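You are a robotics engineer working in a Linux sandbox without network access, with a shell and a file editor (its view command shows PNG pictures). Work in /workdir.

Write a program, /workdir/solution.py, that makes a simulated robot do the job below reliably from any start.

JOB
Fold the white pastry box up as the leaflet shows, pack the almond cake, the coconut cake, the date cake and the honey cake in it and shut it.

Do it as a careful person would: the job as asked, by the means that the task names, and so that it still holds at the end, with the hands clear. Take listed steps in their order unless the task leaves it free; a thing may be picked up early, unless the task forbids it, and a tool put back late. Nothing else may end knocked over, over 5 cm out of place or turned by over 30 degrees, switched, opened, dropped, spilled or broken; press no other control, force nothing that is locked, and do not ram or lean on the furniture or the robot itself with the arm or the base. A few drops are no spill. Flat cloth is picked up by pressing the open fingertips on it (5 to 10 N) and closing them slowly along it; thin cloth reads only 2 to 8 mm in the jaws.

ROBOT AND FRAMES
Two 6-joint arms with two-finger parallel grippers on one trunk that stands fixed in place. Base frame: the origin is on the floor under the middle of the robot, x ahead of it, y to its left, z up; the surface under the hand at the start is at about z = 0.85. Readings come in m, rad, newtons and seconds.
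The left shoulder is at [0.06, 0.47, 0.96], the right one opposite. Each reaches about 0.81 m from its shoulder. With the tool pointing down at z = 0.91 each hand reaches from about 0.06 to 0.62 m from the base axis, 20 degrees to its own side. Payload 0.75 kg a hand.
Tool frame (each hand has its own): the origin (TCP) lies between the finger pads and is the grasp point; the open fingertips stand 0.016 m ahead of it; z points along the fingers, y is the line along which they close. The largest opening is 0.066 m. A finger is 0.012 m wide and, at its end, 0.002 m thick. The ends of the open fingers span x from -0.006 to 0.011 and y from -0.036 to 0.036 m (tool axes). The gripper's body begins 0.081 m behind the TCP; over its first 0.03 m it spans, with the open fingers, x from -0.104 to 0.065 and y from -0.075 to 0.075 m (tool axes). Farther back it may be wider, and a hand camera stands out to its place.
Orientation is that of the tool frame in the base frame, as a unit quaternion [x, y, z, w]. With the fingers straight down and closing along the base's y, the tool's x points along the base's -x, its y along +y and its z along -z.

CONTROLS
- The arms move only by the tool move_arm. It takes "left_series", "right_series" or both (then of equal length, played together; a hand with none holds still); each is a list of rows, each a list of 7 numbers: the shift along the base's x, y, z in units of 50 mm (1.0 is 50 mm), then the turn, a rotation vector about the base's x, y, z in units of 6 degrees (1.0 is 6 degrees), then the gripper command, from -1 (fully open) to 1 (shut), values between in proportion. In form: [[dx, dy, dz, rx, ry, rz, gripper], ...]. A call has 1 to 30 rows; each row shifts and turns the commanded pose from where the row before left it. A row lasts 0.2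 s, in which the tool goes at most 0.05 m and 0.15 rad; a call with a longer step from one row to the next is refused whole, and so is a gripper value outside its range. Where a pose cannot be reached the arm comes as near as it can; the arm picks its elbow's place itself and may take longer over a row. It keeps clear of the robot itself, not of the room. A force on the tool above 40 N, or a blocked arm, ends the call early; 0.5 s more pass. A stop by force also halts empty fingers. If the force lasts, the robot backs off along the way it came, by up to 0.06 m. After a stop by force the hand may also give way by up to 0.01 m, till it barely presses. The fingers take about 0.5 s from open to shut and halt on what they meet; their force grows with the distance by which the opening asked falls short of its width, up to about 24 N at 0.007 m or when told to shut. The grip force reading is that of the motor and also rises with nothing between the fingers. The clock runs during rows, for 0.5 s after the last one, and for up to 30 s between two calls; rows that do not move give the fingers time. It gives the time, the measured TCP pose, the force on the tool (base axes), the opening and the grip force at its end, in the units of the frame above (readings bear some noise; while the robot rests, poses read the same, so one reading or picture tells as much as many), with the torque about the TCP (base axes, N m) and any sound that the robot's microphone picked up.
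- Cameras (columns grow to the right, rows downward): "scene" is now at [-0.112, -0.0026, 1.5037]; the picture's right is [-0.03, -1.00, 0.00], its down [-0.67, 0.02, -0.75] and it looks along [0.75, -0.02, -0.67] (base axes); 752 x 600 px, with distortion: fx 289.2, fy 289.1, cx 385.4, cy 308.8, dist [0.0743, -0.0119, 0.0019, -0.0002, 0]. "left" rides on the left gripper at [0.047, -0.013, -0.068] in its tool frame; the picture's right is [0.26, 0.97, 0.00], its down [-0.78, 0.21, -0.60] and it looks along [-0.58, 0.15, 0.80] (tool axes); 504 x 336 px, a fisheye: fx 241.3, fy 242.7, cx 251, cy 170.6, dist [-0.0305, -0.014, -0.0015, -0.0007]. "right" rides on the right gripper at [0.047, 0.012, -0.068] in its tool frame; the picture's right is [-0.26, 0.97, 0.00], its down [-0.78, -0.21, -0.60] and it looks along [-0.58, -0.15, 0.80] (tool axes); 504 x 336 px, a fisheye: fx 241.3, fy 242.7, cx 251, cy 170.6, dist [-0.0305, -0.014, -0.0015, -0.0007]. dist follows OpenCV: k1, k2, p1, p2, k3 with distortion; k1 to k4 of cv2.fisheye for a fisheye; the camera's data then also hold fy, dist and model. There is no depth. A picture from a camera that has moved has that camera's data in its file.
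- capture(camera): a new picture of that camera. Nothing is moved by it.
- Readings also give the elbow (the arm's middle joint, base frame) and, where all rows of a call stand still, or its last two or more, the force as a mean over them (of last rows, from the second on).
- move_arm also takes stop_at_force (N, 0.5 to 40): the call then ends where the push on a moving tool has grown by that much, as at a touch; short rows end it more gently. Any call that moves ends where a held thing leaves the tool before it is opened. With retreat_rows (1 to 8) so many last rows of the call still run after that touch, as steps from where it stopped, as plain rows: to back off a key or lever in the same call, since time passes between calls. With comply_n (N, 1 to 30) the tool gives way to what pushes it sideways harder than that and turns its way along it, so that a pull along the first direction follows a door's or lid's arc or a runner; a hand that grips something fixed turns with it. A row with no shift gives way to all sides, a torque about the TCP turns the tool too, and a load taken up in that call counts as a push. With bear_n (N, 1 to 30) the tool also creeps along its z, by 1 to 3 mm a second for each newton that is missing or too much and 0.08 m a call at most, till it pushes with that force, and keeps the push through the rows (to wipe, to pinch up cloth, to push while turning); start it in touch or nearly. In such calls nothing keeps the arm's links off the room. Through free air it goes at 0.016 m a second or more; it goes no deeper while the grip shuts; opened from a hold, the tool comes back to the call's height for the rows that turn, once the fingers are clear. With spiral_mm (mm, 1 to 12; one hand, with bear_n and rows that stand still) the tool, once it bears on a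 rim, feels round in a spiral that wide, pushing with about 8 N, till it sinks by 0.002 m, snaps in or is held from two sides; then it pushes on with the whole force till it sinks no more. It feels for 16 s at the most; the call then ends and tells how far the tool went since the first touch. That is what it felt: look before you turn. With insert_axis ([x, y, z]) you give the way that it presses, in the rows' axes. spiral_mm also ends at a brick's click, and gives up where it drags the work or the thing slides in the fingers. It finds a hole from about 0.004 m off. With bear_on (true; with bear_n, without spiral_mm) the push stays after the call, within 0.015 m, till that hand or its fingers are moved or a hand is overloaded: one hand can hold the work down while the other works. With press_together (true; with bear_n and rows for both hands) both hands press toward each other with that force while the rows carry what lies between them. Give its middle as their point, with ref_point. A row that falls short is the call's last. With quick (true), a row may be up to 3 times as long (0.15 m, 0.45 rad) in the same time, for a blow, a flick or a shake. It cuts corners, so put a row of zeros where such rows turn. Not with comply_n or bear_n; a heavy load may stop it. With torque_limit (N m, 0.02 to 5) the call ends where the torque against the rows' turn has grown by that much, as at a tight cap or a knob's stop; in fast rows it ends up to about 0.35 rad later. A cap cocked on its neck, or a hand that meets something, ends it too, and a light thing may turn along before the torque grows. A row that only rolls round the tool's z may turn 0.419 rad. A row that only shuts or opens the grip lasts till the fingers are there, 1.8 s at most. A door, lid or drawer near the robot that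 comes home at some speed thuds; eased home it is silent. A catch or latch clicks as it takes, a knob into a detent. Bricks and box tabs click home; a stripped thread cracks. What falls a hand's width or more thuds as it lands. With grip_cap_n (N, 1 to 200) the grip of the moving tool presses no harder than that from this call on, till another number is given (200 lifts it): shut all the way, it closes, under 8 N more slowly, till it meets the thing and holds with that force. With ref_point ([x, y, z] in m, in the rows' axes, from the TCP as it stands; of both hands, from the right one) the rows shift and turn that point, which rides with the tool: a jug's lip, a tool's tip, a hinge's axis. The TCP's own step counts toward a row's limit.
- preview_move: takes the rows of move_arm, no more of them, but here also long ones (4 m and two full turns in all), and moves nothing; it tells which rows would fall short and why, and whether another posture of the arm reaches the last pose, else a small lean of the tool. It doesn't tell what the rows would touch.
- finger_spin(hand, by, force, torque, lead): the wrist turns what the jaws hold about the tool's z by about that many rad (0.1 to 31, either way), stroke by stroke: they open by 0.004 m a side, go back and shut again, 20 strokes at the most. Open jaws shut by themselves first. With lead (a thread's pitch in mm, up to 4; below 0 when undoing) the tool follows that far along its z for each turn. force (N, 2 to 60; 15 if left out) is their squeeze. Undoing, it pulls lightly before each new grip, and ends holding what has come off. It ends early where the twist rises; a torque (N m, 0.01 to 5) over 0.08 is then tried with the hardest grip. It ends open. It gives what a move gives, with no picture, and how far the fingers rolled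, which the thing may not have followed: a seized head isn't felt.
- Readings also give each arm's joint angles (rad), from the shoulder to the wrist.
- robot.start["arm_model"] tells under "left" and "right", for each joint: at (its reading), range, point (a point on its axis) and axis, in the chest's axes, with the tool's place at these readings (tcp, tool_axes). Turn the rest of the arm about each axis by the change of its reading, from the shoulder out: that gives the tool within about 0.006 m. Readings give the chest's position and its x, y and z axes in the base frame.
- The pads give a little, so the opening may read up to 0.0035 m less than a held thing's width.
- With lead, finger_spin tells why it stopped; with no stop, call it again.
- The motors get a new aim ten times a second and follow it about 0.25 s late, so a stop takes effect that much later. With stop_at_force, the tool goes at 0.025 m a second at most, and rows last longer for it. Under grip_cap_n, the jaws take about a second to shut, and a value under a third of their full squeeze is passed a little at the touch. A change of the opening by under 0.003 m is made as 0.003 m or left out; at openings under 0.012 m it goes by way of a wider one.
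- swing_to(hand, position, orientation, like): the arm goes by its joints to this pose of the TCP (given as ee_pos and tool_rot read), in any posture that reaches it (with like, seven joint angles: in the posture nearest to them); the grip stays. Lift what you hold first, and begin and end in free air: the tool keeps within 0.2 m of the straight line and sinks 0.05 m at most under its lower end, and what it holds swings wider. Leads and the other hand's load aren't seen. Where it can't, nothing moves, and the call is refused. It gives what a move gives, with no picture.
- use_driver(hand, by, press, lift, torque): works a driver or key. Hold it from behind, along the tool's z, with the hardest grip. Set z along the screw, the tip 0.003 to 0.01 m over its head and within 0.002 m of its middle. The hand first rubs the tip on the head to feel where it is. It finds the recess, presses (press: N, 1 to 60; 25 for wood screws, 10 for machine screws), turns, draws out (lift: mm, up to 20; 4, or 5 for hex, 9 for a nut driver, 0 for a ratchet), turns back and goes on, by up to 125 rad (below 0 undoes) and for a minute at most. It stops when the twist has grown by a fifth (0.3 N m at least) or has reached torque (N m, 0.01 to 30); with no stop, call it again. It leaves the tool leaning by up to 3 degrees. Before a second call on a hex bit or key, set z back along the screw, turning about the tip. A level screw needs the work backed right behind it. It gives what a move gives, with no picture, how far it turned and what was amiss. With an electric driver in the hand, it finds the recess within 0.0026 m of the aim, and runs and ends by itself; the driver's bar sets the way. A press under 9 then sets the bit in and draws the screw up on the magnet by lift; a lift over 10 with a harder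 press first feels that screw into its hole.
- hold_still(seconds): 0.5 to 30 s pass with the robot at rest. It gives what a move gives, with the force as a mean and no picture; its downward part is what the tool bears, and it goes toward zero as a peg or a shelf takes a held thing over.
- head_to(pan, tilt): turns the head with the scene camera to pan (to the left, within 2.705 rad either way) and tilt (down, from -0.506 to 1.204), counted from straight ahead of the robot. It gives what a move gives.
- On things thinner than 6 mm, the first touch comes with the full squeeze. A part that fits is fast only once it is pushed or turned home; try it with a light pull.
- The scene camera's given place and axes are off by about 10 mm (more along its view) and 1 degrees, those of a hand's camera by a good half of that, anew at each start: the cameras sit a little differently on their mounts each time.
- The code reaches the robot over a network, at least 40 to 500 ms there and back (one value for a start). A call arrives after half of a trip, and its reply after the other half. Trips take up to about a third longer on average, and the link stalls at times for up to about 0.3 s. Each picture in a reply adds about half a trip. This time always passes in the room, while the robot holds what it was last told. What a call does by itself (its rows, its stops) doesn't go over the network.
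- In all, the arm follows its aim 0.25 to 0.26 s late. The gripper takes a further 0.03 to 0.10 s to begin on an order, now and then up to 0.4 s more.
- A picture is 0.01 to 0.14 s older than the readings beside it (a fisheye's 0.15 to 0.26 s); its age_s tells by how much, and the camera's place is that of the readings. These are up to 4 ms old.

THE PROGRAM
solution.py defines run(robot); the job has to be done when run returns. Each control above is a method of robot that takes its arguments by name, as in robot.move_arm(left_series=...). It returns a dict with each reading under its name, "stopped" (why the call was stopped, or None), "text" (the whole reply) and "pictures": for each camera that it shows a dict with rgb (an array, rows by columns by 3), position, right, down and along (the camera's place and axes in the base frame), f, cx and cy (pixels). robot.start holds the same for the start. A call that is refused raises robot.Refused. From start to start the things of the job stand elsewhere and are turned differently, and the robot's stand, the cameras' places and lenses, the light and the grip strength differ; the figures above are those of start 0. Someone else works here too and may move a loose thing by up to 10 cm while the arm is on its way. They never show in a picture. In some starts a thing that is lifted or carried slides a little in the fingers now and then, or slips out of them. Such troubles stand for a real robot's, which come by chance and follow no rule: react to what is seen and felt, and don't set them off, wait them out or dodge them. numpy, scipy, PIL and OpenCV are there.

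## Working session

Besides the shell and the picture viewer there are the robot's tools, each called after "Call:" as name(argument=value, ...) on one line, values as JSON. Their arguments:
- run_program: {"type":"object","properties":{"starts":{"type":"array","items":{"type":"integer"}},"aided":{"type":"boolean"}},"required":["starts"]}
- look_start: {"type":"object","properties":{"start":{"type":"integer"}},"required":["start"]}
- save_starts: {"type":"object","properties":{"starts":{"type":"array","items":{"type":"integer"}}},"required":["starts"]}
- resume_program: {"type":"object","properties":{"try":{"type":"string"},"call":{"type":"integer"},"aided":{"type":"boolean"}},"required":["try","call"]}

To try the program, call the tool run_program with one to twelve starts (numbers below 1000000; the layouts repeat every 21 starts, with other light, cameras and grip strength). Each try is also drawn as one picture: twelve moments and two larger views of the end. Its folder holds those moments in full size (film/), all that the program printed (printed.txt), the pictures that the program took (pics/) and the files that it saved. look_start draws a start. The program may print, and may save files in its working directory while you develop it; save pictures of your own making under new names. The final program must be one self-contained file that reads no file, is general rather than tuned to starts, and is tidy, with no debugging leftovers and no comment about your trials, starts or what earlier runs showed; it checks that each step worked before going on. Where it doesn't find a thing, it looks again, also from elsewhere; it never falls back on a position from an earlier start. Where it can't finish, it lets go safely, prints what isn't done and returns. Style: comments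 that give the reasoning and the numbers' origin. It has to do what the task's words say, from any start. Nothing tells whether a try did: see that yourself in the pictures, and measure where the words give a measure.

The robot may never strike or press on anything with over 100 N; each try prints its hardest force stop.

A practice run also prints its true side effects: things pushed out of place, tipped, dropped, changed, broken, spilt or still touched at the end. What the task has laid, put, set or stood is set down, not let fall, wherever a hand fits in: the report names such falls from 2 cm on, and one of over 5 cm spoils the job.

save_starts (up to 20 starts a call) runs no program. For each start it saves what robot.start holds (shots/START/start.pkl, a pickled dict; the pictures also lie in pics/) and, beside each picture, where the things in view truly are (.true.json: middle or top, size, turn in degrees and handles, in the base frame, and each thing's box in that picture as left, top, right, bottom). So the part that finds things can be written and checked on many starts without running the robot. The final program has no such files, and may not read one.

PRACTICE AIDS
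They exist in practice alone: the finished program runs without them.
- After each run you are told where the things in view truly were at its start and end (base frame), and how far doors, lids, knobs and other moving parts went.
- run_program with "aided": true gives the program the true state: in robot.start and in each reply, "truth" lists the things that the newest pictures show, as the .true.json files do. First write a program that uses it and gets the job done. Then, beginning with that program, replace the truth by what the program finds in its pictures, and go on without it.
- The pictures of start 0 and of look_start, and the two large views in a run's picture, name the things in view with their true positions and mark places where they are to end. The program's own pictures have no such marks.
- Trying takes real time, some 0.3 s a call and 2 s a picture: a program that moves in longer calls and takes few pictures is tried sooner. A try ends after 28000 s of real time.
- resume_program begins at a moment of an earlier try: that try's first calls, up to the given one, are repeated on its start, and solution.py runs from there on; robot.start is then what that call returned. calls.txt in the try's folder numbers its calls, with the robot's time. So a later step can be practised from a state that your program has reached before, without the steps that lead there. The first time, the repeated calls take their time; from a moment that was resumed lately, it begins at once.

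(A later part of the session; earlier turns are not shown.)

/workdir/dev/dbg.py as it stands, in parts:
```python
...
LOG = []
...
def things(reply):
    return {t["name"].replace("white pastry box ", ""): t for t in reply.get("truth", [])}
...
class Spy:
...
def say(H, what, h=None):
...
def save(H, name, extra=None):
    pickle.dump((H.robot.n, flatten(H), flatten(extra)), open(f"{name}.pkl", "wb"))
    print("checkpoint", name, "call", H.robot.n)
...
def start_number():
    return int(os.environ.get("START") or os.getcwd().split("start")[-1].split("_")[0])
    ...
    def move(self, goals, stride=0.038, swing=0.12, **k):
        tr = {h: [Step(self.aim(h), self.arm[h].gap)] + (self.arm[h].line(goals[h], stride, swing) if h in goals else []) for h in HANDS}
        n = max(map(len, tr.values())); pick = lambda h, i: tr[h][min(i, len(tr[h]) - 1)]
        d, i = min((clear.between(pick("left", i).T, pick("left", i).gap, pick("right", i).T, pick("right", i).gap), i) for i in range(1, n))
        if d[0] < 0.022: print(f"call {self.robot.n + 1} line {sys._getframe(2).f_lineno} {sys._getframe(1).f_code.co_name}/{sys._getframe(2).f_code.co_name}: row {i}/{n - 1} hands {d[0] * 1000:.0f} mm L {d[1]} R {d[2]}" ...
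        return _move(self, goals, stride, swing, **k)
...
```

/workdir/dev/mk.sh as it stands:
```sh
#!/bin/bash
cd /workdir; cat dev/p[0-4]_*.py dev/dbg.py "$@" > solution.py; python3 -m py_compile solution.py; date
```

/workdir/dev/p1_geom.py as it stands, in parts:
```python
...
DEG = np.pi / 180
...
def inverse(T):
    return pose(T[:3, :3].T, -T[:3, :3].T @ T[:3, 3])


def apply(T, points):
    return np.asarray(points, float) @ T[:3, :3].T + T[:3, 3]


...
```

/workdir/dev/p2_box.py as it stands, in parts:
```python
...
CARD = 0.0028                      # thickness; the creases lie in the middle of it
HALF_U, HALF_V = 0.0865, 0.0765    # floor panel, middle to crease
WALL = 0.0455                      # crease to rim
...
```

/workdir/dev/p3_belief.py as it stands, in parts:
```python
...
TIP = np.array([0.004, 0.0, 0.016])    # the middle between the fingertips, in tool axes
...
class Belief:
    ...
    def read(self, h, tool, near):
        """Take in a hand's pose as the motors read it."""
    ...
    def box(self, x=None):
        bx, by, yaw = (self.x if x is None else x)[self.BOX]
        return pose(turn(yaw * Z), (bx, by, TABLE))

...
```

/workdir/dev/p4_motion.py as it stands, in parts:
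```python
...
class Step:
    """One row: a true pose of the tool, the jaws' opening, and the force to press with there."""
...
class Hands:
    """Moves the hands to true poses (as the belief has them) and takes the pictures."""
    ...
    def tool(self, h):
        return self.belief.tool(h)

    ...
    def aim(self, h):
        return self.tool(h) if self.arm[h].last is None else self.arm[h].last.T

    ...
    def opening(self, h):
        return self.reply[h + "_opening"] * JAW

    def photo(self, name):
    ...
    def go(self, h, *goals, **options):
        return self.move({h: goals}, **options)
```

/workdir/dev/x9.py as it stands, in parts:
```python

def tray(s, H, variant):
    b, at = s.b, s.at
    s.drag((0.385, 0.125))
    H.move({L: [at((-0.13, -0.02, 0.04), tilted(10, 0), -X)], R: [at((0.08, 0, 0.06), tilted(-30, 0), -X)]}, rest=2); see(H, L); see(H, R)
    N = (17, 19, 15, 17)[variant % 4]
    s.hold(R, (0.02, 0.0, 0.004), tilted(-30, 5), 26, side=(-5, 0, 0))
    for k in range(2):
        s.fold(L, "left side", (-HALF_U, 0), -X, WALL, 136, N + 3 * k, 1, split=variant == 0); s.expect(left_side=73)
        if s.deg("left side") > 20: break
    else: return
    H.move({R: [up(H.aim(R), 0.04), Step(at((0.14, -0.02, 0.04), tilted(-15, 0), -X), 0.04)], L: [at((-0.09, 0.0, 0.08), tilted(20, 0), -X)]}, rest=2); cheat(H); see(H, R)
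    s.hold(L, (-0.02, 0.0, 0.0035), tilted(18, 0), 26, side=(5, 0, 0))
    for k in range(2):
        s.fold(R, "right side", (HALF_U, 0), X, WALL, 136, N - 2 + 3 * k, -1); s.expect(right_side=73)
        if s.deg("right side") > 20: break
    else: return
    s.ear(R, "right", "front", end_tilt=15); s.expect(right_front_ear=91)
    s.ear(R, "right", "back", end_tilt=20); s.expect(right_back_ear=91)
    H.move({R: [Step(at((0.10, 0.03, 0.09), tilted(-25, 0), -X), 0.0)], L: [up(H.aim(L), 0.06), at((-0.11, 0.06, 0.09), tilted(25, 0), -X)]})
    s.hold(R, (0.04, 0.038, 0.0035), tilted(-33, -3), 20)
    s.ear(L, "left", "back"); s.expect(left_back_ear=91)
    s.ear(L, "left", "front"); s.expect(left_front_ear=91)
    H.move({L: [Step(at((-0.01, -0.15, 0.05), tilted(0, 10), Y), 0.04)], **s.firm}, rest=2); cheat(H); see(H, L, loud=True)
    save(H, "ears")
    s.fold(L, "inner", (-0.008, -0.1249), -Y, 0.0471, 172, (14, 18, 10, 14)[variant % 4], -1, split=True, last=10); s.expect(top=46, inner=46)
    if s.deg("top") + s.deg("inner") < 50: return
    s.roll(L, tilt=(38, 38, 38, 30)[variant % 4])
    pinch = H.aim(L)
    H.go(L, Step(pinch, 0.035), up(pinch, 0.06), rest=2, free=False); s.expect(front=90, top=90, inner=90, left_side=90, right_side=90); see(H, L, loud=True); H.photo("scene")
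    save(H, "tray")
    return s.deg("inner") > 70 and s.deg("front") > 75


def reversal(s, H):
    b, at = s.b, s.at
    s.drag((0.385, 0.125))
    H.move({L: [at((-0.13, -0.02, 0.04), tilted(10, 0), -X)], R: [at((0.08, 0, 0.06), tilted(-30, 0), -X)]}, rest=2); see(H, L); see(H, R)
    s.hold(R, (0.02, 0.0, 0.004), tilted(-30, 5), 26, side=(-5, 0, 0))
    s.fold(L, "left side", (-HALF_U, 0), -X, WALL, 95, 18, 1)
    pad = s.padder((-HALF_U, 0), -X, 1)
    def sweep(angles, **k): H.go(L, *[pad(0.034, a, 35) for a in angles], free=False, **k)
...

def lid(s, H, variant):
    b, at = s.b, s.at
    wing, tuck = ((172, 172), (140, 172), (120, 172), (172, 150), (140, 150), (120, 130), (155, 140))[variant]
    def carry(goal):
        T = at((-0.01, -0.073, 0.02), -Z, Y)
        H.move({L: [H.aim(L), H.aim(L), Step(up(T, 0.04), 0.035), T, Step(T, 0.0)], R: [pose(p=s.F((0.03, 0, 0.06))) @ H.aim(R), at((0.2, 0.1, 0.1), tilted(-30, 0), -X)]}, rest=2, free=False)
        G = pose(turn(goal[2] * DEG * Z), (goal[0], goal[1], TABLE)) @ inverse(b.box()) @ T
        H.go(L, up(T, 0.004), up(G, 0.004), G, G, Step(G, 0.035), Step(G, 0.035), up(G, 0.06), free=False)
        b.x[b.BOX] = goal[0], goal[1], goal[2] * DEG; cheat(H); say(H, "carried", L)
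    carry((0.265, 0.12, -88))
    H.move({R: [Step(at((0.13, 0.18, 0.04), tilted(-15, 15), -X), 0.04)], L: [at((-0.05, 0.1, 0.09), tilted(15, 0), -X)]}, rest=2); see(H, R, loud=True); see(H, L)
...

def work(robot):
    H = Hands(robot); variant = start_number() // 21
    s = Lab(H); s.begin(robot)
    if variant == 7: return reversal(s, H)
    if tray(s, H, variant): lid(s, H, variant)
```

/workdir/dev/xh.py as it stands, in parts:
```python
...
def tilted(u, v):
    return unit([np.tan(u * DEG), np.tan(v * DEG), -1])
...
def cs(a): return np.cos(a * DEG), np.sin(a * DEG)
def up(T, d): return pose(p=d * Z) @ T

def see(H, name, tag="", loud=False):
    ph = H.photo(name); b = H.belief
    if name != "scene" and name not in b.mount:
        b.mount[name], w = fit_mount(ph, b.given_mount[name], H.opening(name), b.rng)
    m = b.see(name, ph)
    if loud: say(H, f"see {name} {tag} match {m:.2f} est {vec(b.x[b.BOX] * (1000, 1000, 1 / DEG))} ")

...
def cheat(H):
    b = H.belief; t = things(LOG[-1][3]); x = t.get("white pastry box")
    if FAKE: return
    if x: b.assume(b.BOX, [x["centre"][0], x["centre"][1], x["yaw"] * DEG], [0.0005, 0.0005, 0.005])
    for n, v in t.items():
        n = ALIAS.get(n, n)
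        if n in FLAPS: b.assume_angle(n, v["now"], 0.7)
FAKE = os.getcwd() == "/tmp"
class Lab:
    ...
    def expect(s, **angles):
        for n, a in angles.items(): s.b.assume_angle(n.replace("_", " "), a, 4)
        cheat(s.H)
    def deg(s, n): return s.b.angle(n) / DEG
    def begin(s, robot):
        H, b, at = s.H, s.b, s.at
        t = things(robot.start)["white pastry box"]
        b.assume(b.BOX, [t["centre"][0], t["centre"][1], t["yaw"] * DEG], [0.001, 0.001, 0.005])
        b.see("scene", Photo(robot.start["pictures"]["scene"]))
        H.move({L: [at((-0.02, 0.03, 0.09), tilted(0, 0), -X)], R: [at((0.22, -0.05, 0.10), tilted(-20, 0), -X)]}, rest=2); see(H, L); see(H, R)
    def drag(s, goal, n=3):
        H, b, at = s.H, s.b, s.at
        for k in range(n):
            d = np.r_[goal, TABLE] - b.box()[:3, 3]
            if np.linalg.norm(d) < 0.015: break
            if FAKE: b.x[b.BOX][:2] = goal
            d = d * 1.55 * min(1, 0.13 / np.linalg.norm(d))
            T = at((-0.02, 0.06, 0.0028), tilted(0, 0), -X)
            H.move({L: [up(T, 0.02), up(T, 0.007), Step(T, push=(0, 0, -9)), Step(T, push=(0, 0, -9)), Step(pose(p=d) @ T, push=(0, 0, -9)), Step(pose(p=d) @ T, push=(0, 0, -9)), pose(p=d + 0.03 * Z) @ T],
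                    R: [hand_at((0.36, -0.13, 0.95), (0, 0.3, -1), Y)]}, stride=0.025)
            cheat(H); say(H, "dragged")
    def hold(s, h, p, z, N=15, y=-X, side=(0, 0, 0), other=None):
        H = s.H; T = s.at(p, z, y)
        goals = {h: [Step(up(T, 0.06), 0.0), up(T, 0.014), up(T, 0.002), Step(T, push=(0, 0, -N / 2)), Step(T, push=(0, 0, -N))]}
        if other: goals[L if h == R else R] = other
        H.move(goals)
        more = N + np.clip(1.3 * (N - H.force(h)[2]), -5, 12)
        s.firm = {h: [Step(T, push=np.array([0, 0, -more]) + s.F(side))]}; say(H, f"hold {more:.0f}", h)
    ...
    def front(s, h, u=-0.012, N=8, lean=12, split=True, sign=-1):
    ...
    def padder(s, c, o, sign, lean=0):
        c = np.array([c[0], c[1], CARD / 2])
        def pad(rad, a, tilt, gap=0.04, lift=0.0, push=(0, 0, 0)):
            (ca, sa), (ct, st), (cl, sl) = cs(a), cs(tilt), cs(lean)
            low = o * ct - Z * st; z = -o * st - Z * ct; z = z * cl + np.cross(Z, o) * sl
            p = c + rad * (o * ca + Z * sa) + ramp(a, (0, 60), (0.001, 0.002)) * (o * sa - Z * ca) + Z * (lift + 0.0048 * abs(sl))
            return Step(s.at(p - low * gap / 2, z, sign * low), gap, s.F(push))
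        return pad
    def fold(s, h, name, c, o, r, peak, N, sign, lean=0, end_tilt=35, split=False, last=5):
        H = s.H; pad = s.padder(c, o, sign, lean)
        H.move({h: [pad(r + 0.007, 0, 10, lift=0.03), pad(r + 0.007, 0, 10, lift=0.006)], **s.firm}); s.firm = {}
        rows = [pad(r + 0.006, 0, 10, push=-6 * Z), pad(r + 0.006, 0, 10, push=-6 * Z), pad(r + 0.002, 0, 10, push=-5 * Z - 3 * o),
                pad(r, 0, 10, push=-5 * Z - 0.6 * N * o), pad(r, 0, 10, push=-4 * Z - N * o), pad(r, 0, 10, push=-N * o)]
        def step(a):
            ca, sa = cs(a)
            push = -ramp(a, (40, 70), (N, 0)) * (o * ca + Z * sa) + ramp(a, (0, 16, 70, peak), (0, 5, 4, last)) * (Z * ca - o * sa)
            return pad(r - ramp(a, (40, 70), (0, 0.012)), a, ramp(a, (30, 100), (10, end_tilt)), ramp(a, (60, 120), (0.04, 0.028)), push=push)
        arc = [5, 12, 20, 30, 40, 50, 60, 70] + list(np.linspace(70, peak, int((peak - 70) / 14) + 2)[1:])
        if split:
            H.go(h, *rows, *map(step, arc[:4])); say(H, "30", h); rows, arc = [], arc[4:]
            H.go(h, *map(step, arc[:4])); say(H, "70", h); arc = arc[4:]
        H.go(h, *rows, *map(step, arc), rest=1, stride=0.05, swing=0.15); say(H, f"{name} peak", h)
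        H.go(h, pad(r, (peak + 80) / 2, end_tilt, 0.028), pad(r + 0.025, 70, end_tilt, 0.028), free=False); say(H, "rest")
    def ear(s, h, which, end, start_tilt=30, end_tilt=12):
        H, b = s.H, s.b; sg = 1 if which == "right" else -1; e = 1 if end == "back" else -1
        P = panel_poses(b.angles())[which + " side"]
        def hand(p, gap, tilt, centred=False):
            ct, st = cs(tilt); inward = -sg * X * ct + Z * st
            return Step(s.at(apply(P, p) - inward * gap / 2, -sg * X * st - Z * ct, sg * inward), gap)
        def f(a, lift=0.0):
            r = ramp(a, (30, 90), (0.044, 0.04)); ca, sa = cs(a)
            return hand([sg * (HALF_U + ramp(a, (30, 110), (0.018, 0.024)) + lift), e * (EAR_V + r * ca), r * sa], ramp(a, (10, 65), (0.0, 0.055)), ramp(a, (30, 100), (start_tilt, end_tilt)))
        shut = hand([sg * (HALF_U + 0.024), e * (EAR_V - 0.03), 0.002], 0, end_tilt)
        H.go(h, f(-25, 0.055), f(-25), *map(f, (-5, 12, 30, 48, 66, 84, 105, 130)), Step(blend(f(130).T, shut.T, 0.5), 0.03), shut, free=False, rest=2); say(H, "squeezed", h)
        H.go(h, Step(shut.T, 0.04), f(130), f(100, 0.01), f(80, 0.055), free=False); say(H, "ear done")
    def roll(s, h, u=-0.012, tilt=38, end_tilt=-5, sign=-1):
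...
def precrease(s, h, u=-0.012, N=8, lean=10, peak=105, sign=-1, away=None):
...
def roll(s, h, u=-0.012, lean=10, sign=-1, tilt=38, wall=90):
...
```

```bash
cd /workdir; grep -iv "true\|^ *$" runs/019_start0/printed.txt | tail -5 | cut -c1-400
python3 - <<'E'
import re
s=open('dev/xh.py').read()
# fold: optional overbend
s=s.replace("def fold(s, h, name, c, o, r, peak, N, sign, lean=0, end_tilt=35, split=False, last=5):","def fold(s, h, name, c, o, r, peak, N, sign, lean=0, end_tilt=35, split=False, last=5, over=None):")
s=s.replace("""        H.go(h, pad(r, (peak + 80) / 2, end_tilt, 0.028), pad(r + 0.025, 70, end_tilt, 0.028), free=False); say(H, "rest")
""","""        def down(a, N): return pad(0.035, a, end_tilt, 0.028, push=N * (Z * cs(a)[0] - o * cs(a)[1]))
        def reached():
            p = apply(inverse(s.b.box()) @ H.tool(h), TIP + sign * Y * H.opening(h) / 2) - (*c, CARD / 2)
            return np.arctan2(p[2] - 0.0014, p @ o) / DEG
        if over and (FAKE or things(LOG[-1][3]).get(name, {}).get("now", 99) > 60):
            H.go(h, down(150, 8), down(over + 3, 12), rest=1, free=False); say(H, f"reached {reached():.0f}", h)
            for N in (16, 20, 24):
                if reached() > over - 1.5 or H.go(h, down(over + 8, N), rest=1, free=False): break
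                say(H, f"reached {reached():.0f}", h)
            H.go(h, down(150, 0), down(125, 0), pad(0.04, 100, 35, 0.028), pad(0.07, 80, 35, 0.028), free=False); say(H, "rest"); return
        H.go(h, pad(r, (peak + 80) / 2, end_tilt, 0.028), pad(r + 0.025, 70, end_tilt, 0.028), free=False); say(H, "rest")
    def square(s, h, which):
        sg = 1 if which == "right" else -1; pad = s.padder((sg * HALF_U, 0), sg * X, -sg)
        s.H.go(h, pad(0.075, 62, 25, 0.0), pad(0.036, 55, 25, 0.0), pad(0.035, 80, 25, 0.0), pad(0.035, 92, 25, 0.0, push=-5 * sg * X), rest=2, free=False); say(s.H, "squared", h)
        s.H.go(h, pad(0.036, 65, 25, 0.0), pad(0.075, 70, 25, 0.0), free=False); say(s.H, "rest")
""")
s=s.replace("""H.go(h, f(-25, 0.055), f(-25), *map(f, (-5, 12, 30,""","""a0 = min(-25, s.deg(f"{which} {end} ear") - 24)
        H.go(h, f(a0, 0.055), f(a0), *map(f, (*np.arange(a0 + 20, 0, 20), 12, 30,""")
open('dev/xh.py','w').write(s)
x9=open('dev/x9.py').read()
lid=x9[x9.index("def lid("):x9.index("def work(")].replace("(155, 140))[variant]","(155, 140), (172, 172))[variant]")
open('dev/xl.py','w').write("\n\n"+lid)
open('dev/x12.py','w').write('''
def tray(s, H, variant):
    b, at = s.b, s.at
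    over = (160, 160, 165, 165, 155, 155, 160, 160)[variant]
    s.drag((0.408, 0.115))
    H.move({L: [at((-0.13, -0.02, 0.04), tilted(10, 0), -X)], R: [at((0.08, 0, 0.06), tilted(-30, 0), -X)]}, rest=2); see(H, L); see(H, R)
    s.hold(R, (0.02, 0.0, 0.004), tilted(-30, 5), 26, side=(-5, 0, 0))
    for k in range(2):
        s.fold(L, "left side", (-HALF_U, 0), -X, WALL, 132, 18 + 3 * k, 1, over=over); s.expect(left_side=88, left_front_ear=-36, left_back_ear=-36)
        if s.deg("left side") > 20: break
    else: return
    H.move({R: [up(H.aim(R), 0.04), Step(at((0.14, -0.02, 0.04), tilted(-15, 0), -X), 0.04)], L: [at((-0.09, 0.0, 0.08), tilted(20, 0), -X)]}, rest=2); cheat(H); see(H, R)
    s.hold(L, (-0.026, 0.0, 0.0035), tilted(22, 0), 26, side=(5, 0, 0))
    for k in range(2):
        s.fold(R, "right side", (HALF_U, 0), X, WALL, 132, 18 + 3 * k, -1, over=over); s.expect(right_side=88, right_front_ear=-36, right_back_ear=-36)
        if s.deg("right side") > 20: break
    else: return
    save(H, "sides")
    s.ear(R, "right", "front", end_tilt=15); s.expect(right_front_ear=85)
    s.ear(R, "right", "back", end_tilt=18); s.expect(right_back_ear=85)
    if variant != 6: s.square(R, "right")
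    H.move({R: [Step(at((0.10, 0.03, 0.09), tilted(-25, 0), -X), 0.0)], L: [up(H.aim(L), 0.06), at((-0.11, 0.06, 0.09), tilted(25, 0), -X)]})
    s.hold(R, (0.022, 0.02, 0.0035), tilted(-28, 5), 20)
    s.ear(L, "left", "back"); s.expect(left_back_ear=85)
    s.ear(L, "left", "front"); s.expect(left_front_ear=85)
    if variant != 6: s.square(L, "left")
    H.move({L: [Step(at((-0.10, -0.13, 0.08), tilted(10, 10), -X), 0.04), at((-0.03, -0.15, 0.07), tilted(10, 10), Y)], **s.firm}, rest=2); cheat(H); see(H, L, loud=True); H.photo("scene")
    save(H, "ears")
    if variant in (1, 3, 5):
        if not s.front(L, u=-0.022): return
    else:
        if not precrease(s, L, u=-0.022, peak=125 if variant == 7 else 105, away={R: [up(H.aim(R), 0.06), at((0.10, 0.05, 0.09), tilted(-30, 0), -X)]}): return
        s.hold(R, (0.022, 0.035, 0.0035), tilted(-28, -5), 18)
        roll(s, L, u=-0.022)
    pinch = H.aim(L); H.photo(R)
    H.go(L, Step(pinch, 0.035), Step(pinch, 0.035), up(pinch, 0.06), rest=2, free=False); s.expect(front=90, top=90, inner=90, left_side=90, right_side=90); see(H, L, loud=True); H.photo("scene")
    save(H, "tray")
    return s.deg("inner") > 70 and s.deg("front") > 75


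def work(robot):
    H = Hands(robot); variant = start_number() // 21
    s = Lab(H); s.begin(robot)
    if tray(s, H, variant): lid(s, H, variant)
''')
E
dev/mk.sh dev/xh.py dev/xl.py dev/x12.py; for k in 0 21; do START=$k python3 dev/fake.py 0 2>&1 | tail -30; done
```

```text
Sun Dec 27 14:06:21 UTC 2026
Traceback (most recent call last):
  File "/workdir/dev/fake.py", line 57, in <module>
    f=Fake(int(sys.argv[1]) if len(sys.argv)>1 else 0); runpy.run_path('/workdir/solution.py')['run'](f); print('end: call',f.n,'time',round(f.r['time']))
                                                        ~~~~~~~~~~~~~~~~~~~~~~~~~~~~~~~~~~~~~~~~~~~~~^^^
  File "/workdir/solution.py", line 787, in run
    try: work(robot)
         ~~~~^^^^^^^
  File "/workdir/solution.py", line 1100, in work
    if tray(s, H, variant): lid(s, H, variant)
       ~~~~^^^^^^^^^^^^^^^
  File "/workdir/solution.py", line 1061, in tray
    s.drag((0.408, 0.115))
    ~~~~~~^^^^^^^^^^^^^^^^
  File "/workdir/solution.py", line 847, in drag
    H.move({L: [up(T, 0.02), up(T, 0.007), Step(T, push=(0, 0, -9)), Step(T, push=(0, 0, -9)), Step(pose(p=d) @ T, push=(0, 0, -9)), Step(pose(p=d) @ T, push=(0, 0, -9)), pose(p=d + 0.03 * Z) @ T],
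    ~~~~~~^^^^^^^^^^^^^^^^^^^^^^^^^^^^^^^^^^^^^^^^^^^^^^^^^^^^^^^^^^^^^^^^^^^^^^^^^^^^^^^^^^^^^^^^^^^^^^^^^^^^^^^^^^^^^^^^^^^^^^^^^^^^^^^^^^^^^^^^^^^^^^^^^^^^^^^^^^^^^^^^^^^^^^^^^^^^^^^^^^^^^^^^^^^
  File "/workdir/solution.py", line 798, in move
    return _move(self, goals, stride, swing, **k)
  File "/workdir/solution.py", line 707, in move
    self.arm[h].joints([step.T for step in steps[h]])
    ~~~~~~~~~~~~~~~~~~^^^^^^^^^^^^^^^^^^^^^^^^^^^^^^^
  File "/workdir/solution.py", line 620, in joints
    raise Trouble(f"the {self.h} hand does not reach {np.round(T[:3, 3], 3)}")
<run_path>.Trouble: the left hand does not reach [0.47  0.016 0.869]
Traceback (most recent call last):
  File "/workdir/dev/fake.py", line 57, in <module>
    f=Fake(int(sys.argv[1]) if len(sys.argv)>1 else 0); runpy.run_path('/workdir/solution.py')['run'](f); print('end: call',f.n,'time',round(f.r['time']))
                                                        ~~~~~~~~~~~~~~~~~~~~~~~~~~~~~~~~~~~~~~~~~~~~~^^^
  File "/workdir/solution.py", line 787, in run
    try: work(robot)
         ~~~~^^^^^^^
  File "/workdir/solution.py", line 1100, in work
    if tray(s, H, variant): lid(s, H, variant)
       ~~~~^^^^^^^^^^^^^^^
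  File "/workdir/solution.py", line 1061, in tray
    s.drag((0.408, 0.115))
    ~~~~~~^^^^^^^^^^^^^^^^
  File "/workdir/solution.py", line 847, in drag
    H.move({L: [up(T, 0.02), up(T, 0.007), Step(T, push=(0, 0, -9)), Step(T, push=(0, 0, -9)), Step(pose(p=d) @ T, push=(0, 0, -9)), Step(pose(p=d) @ T, push=(0, 0, -9)), pose(p=d + 0.03 * Z) @ T],
    ~~~~~~^^^^^^^^^^^^^^^^^^^^^^^^^^^^^^^^^^^^^^^^^^^^^^^^^^^^^^^^^^^^^^^^^^^^^^^^^^^^^^^^^^^^^^^^^^^^^^^^^^^^^^^^^^^^^^^^^^^^^^^^^^^^^^^^^^^^^^^^^^^^^^^^^^^^^^^^^^^^^^^^^^^^^^^^^^^^^^^^^^^^^^^^^^^
  File "/workdir/solution.py", line 798, in move
    return _move(self, goals, stride, swing, **k)
  File "/workdir/solution.py", line 707, in move
    self.arm[h].joints([step.T for step in steps[h]])
    ~~~~~~~~~~~~~~~~~~^^^^^^^^^^^^^^^^^^^^^^^^^^^^^^^
  File "/workdir/solution.py", line 620, in joints
    raise Trouble(f"the {self.h} hand does not reach {np.round(T[:3, 3], 3)}")
<run_path>.Trouble: the left hand does not reach [0.47  0.016 0.869]
```

```bash
cd /workdir; sed -i 's/T = at((-0.02, 0.06, 0.0028), tilted(0, 0), -X)/T = at((-0.02, 0.06, 0.0028), tilted(10, 10), -X)/' dev/xh.py
cat > dev/dry.sh <<'E'
#!/bin/bash
# dry.sh layout start...
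l=$1; shift
for k in "$@"; do START=$k python3 /workdir/dev/fake.py $l 2>&1 | grep -v '^ *[~^]*$' | grep -v "^  File.*\(fake\|in move\|in go\|in joints\|in run\)" | cut -c1-170 | tail -${N:-22}; done
E
chmod +x dev/dry.sh; dev/mk.sh dev/xh.py dev/xl.py dev/x12.py; dev/dry.sh 0 0 21
```

```text
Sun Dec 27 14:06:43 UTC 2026
checkpoint sides call 25
Traceback (most recent call last):
  File "/workdir/solution.py", line 1100, in work
    if tray(s, H, variant): lid(s, H, variant)
  File "/workdir/solution.py", line 1076, in tray
    s.ear(R, "right", "back", end_tilt=18); s.expect(right_back_ear=85)
  File "/workdir/solution.py", line 939, in ear
    H.go(h, f(a0, 0.055), f(a0), *map(f, (*np.arange(a0 + 20, 0, 20), 12, 30, 48, 66, 84, 105, 130)), Step(blend(f(130).T, shut.T, 0.5), 0.03), shut, free=False, rest=2);
<run_path>.Trouble: the right hand does not reach [0.522 0.02  0.883]
checkpoint sides call 25
Traceback (most recent call last):
  File "/workdir/solution.py", line 1100, in work
    if tray(s, H, variant): lid(s, H, variant)
  File "/workdir/solution.py", line 1076, in tray
    s.ear(R, "right", "back", end_tilt=18); s.expect(right_back_ear=85)
  File "/workdir/solution.py", line 939, in ear
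    H.go(h, f(a0, 0.055), f(a0), *map(f, (*np.arange(a0 + 20, 0, 20), 12, 30, 48, 66, 84, 105, 130)), Step(blend(f(130).T, shut.T, 0.5), 0.03), shut, free=False, rest=2);
<run_path>.Trouble: the right hand does not reach [0.522 0.02  0.883]
```

```bash
cd /workdir; python3 - <<'E'
s=open('dev/xh.py').read()
s=s.replace("def ear(s, h, which, end, start_tilt=30, end_tilt=12):","def ear(s, h, which, end, start_tilt=30, end_tilt=12, lean=0):")
s=s.replace("-sg * X * st - Z * ct, sg * inward), gap)","-sg * X * st - Z * ct + np.tan(lean * DEG) * Y, sg * inward), gap)")
open('dev/xh.py','w').write(s)
s=open('dev/x12.py').read()
s=s.replace('s.ear(R, "right", "back", end_tilt=18)','s.ear(R, "right", "back", end_tilt=15, lean=20)').replace('s.ear(R, "right", "front", end_tilt=15)','s.ear(R, "right", "front", end_tilt=12, lean=8)').replace('tilted(-28, 5), 20)','tilted(-28, 15), 20)').replace('tilted(-28, -5), 18','tilted(-28, 10), 18').replace('tilted(-30, 5), 26','tilted(-30, 12), 26')
open('dev/x12.py','w').write(s)
E
dev/mk.sh dev/xh.py dev/xl.py dev/x12.py; dev/dry.sh 0 0 21
```

```text
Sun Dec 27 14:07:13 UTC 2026
checkpoint sides call 25
call 26 line 939 go/ear: row 13/16 hands 21 mm L bar R bar
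call 28 line 939 go/ear: row 15/18 hands 17 mm L bar R bar
call 29 line 940 go/ear: row 3/5 hands 16 mm L bar R bar
checkpoint ears call 42
call 50 line 994 go/roll: row 8/8 hands 18 mm L finger R bar
call 51 line 995 go/roll: row 4/4 hands 3 mm L bar R bar
call 52 line 996 go/roll: row 2/2 hands 1 mm L bar R bar
call 53 line 997 go/roll: row 1/1 hands 4 mm L bar R bar
call 55 line 1092 go/tray: row 1/4 hands 4 mm L bar R bar
checkpoint tray call 57
call 65 line 912 go/fold: row 10/22 hands 18 mm L bar R bar
checkpoint flaps call 80
checkpoint open call 83
call 86 line 1048 go/lid: row 4/24 hands 18 mm L d405 R d405
end: call 98 time 197
checkpoint sides call 25
call 26 line 939 go/ear: row 13/16 hands 21 mm L bar R bar
call 28 line 939 go/ear: row 15/18 hands 17 mm L bar R bar
call 29 line 940 go/ear: row 3/5 hands 16 mm L bar R bar
checkpoint ears call 42
call 45 line 878 go/front: row 5/5 hands 17 mm L finger R bar
call 46 line 882 go/front: row 3/3 hands 13 mm L finger R bar
call 47 line 883 go/front: row 2/2 hands 11 mm L finger R bar
call 48 line 884 go/front: row 1/6 hands 11 mm L finger R bar
call 49 line 886 go/front: row 1/6 hands 9 mm L bar R bar
call 50 line 887 go/front: row 1/3 hands 12 mm L finger R bar
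call 51 line 888 go/front: row 3/3 hands 2 mm L bar R bar
call 52 line 889 go/front: row 1/1 hands 4 mm L bar R bar
call 54 line 1092 go/tray: row 1/4 hands 4 mm L bar R bar
checkpoint tray call 56
call 57 line 1009 carry/lid: row 2/7 hands 16 mm L d405 R bar
call 64 line 912 go/fold: row 10/20 hands 18 mm L bar R bar
checkpoint flaps call 79
checkpoint open call 82
call 85 line 1048 go/lid: row 4/24 hands 18 mm L d405 R d405
end: call 97 time 186
```

```bash
cd /workdir; python3 - <<'E'
s=open('dev/x12.py').read()
s=s.replace('s.front(L, u=-0.022)','s.front(L, u=-0.04, lean=17)').replace('precrease(s, L, u=-0.022,','precrease(s, L, u=-0.03,').replace('roll(s, L, u=-0.022)','roll(s, L, u=-0.04, lean=17)').replace('(0.022, 0.035, 0.0035), tilted(-28, 10)','(0.024, 0.048, 0.0035), tilted(-28, 12)').replace('(0.022, 0.02, 0.0035), tilted(-28, 15)','(0.024, 0.035, 0.0035), tilted(-28, 12)')
open('dev/x12.py','w').write(s)
E
dev/mk.sh dev/xh.py dev/xl.py dev/x12.py; dev/dry.sh 0 0 21
```

```text
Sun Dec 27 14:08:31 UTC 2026
checkpoint sides call 25
call 26 line 939 go/ear: row 13/16 hands 21 mm L bar R bar
call 28 line 939 go/ear: row 15/18 hands 17 mm L bar R bar
call 29 line 940 go/ear: row 3/5 hands 16 mm L bar R bar
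checkpoint ears call 42
checkpoint tray call 57
call 65 line 912 go/fold: row 10/22 hands 18 mm L bar R bar
checkpoint flaps call 80
checkpoint open call 83
call 86 line 1048 go/lid: row 4/24 hands 18 mm L d405 R d405
end: call 98 time 197
checkpoint sides call 25
call 26 line 939 go/ear: row 13/16 hands 21 mm L bar R bar
call 28 line 939 go/ear: row 15/18 hands 17 mm L bar R bar
call 29 line 940 go/ear: row 3/5 hands 16 mm L bar R bar
checkpoint ears call 42
checkpoint tray call 56
call 64 line 912 go/fold: row 10/20 hands 18 mm L bar R bar
checkpoint flaps call 79
checkpoint open call 82
call 85 line 1048 go/lid: row 4/24 hands 18 mm L d405 R d405
end: call 97 time 186
```

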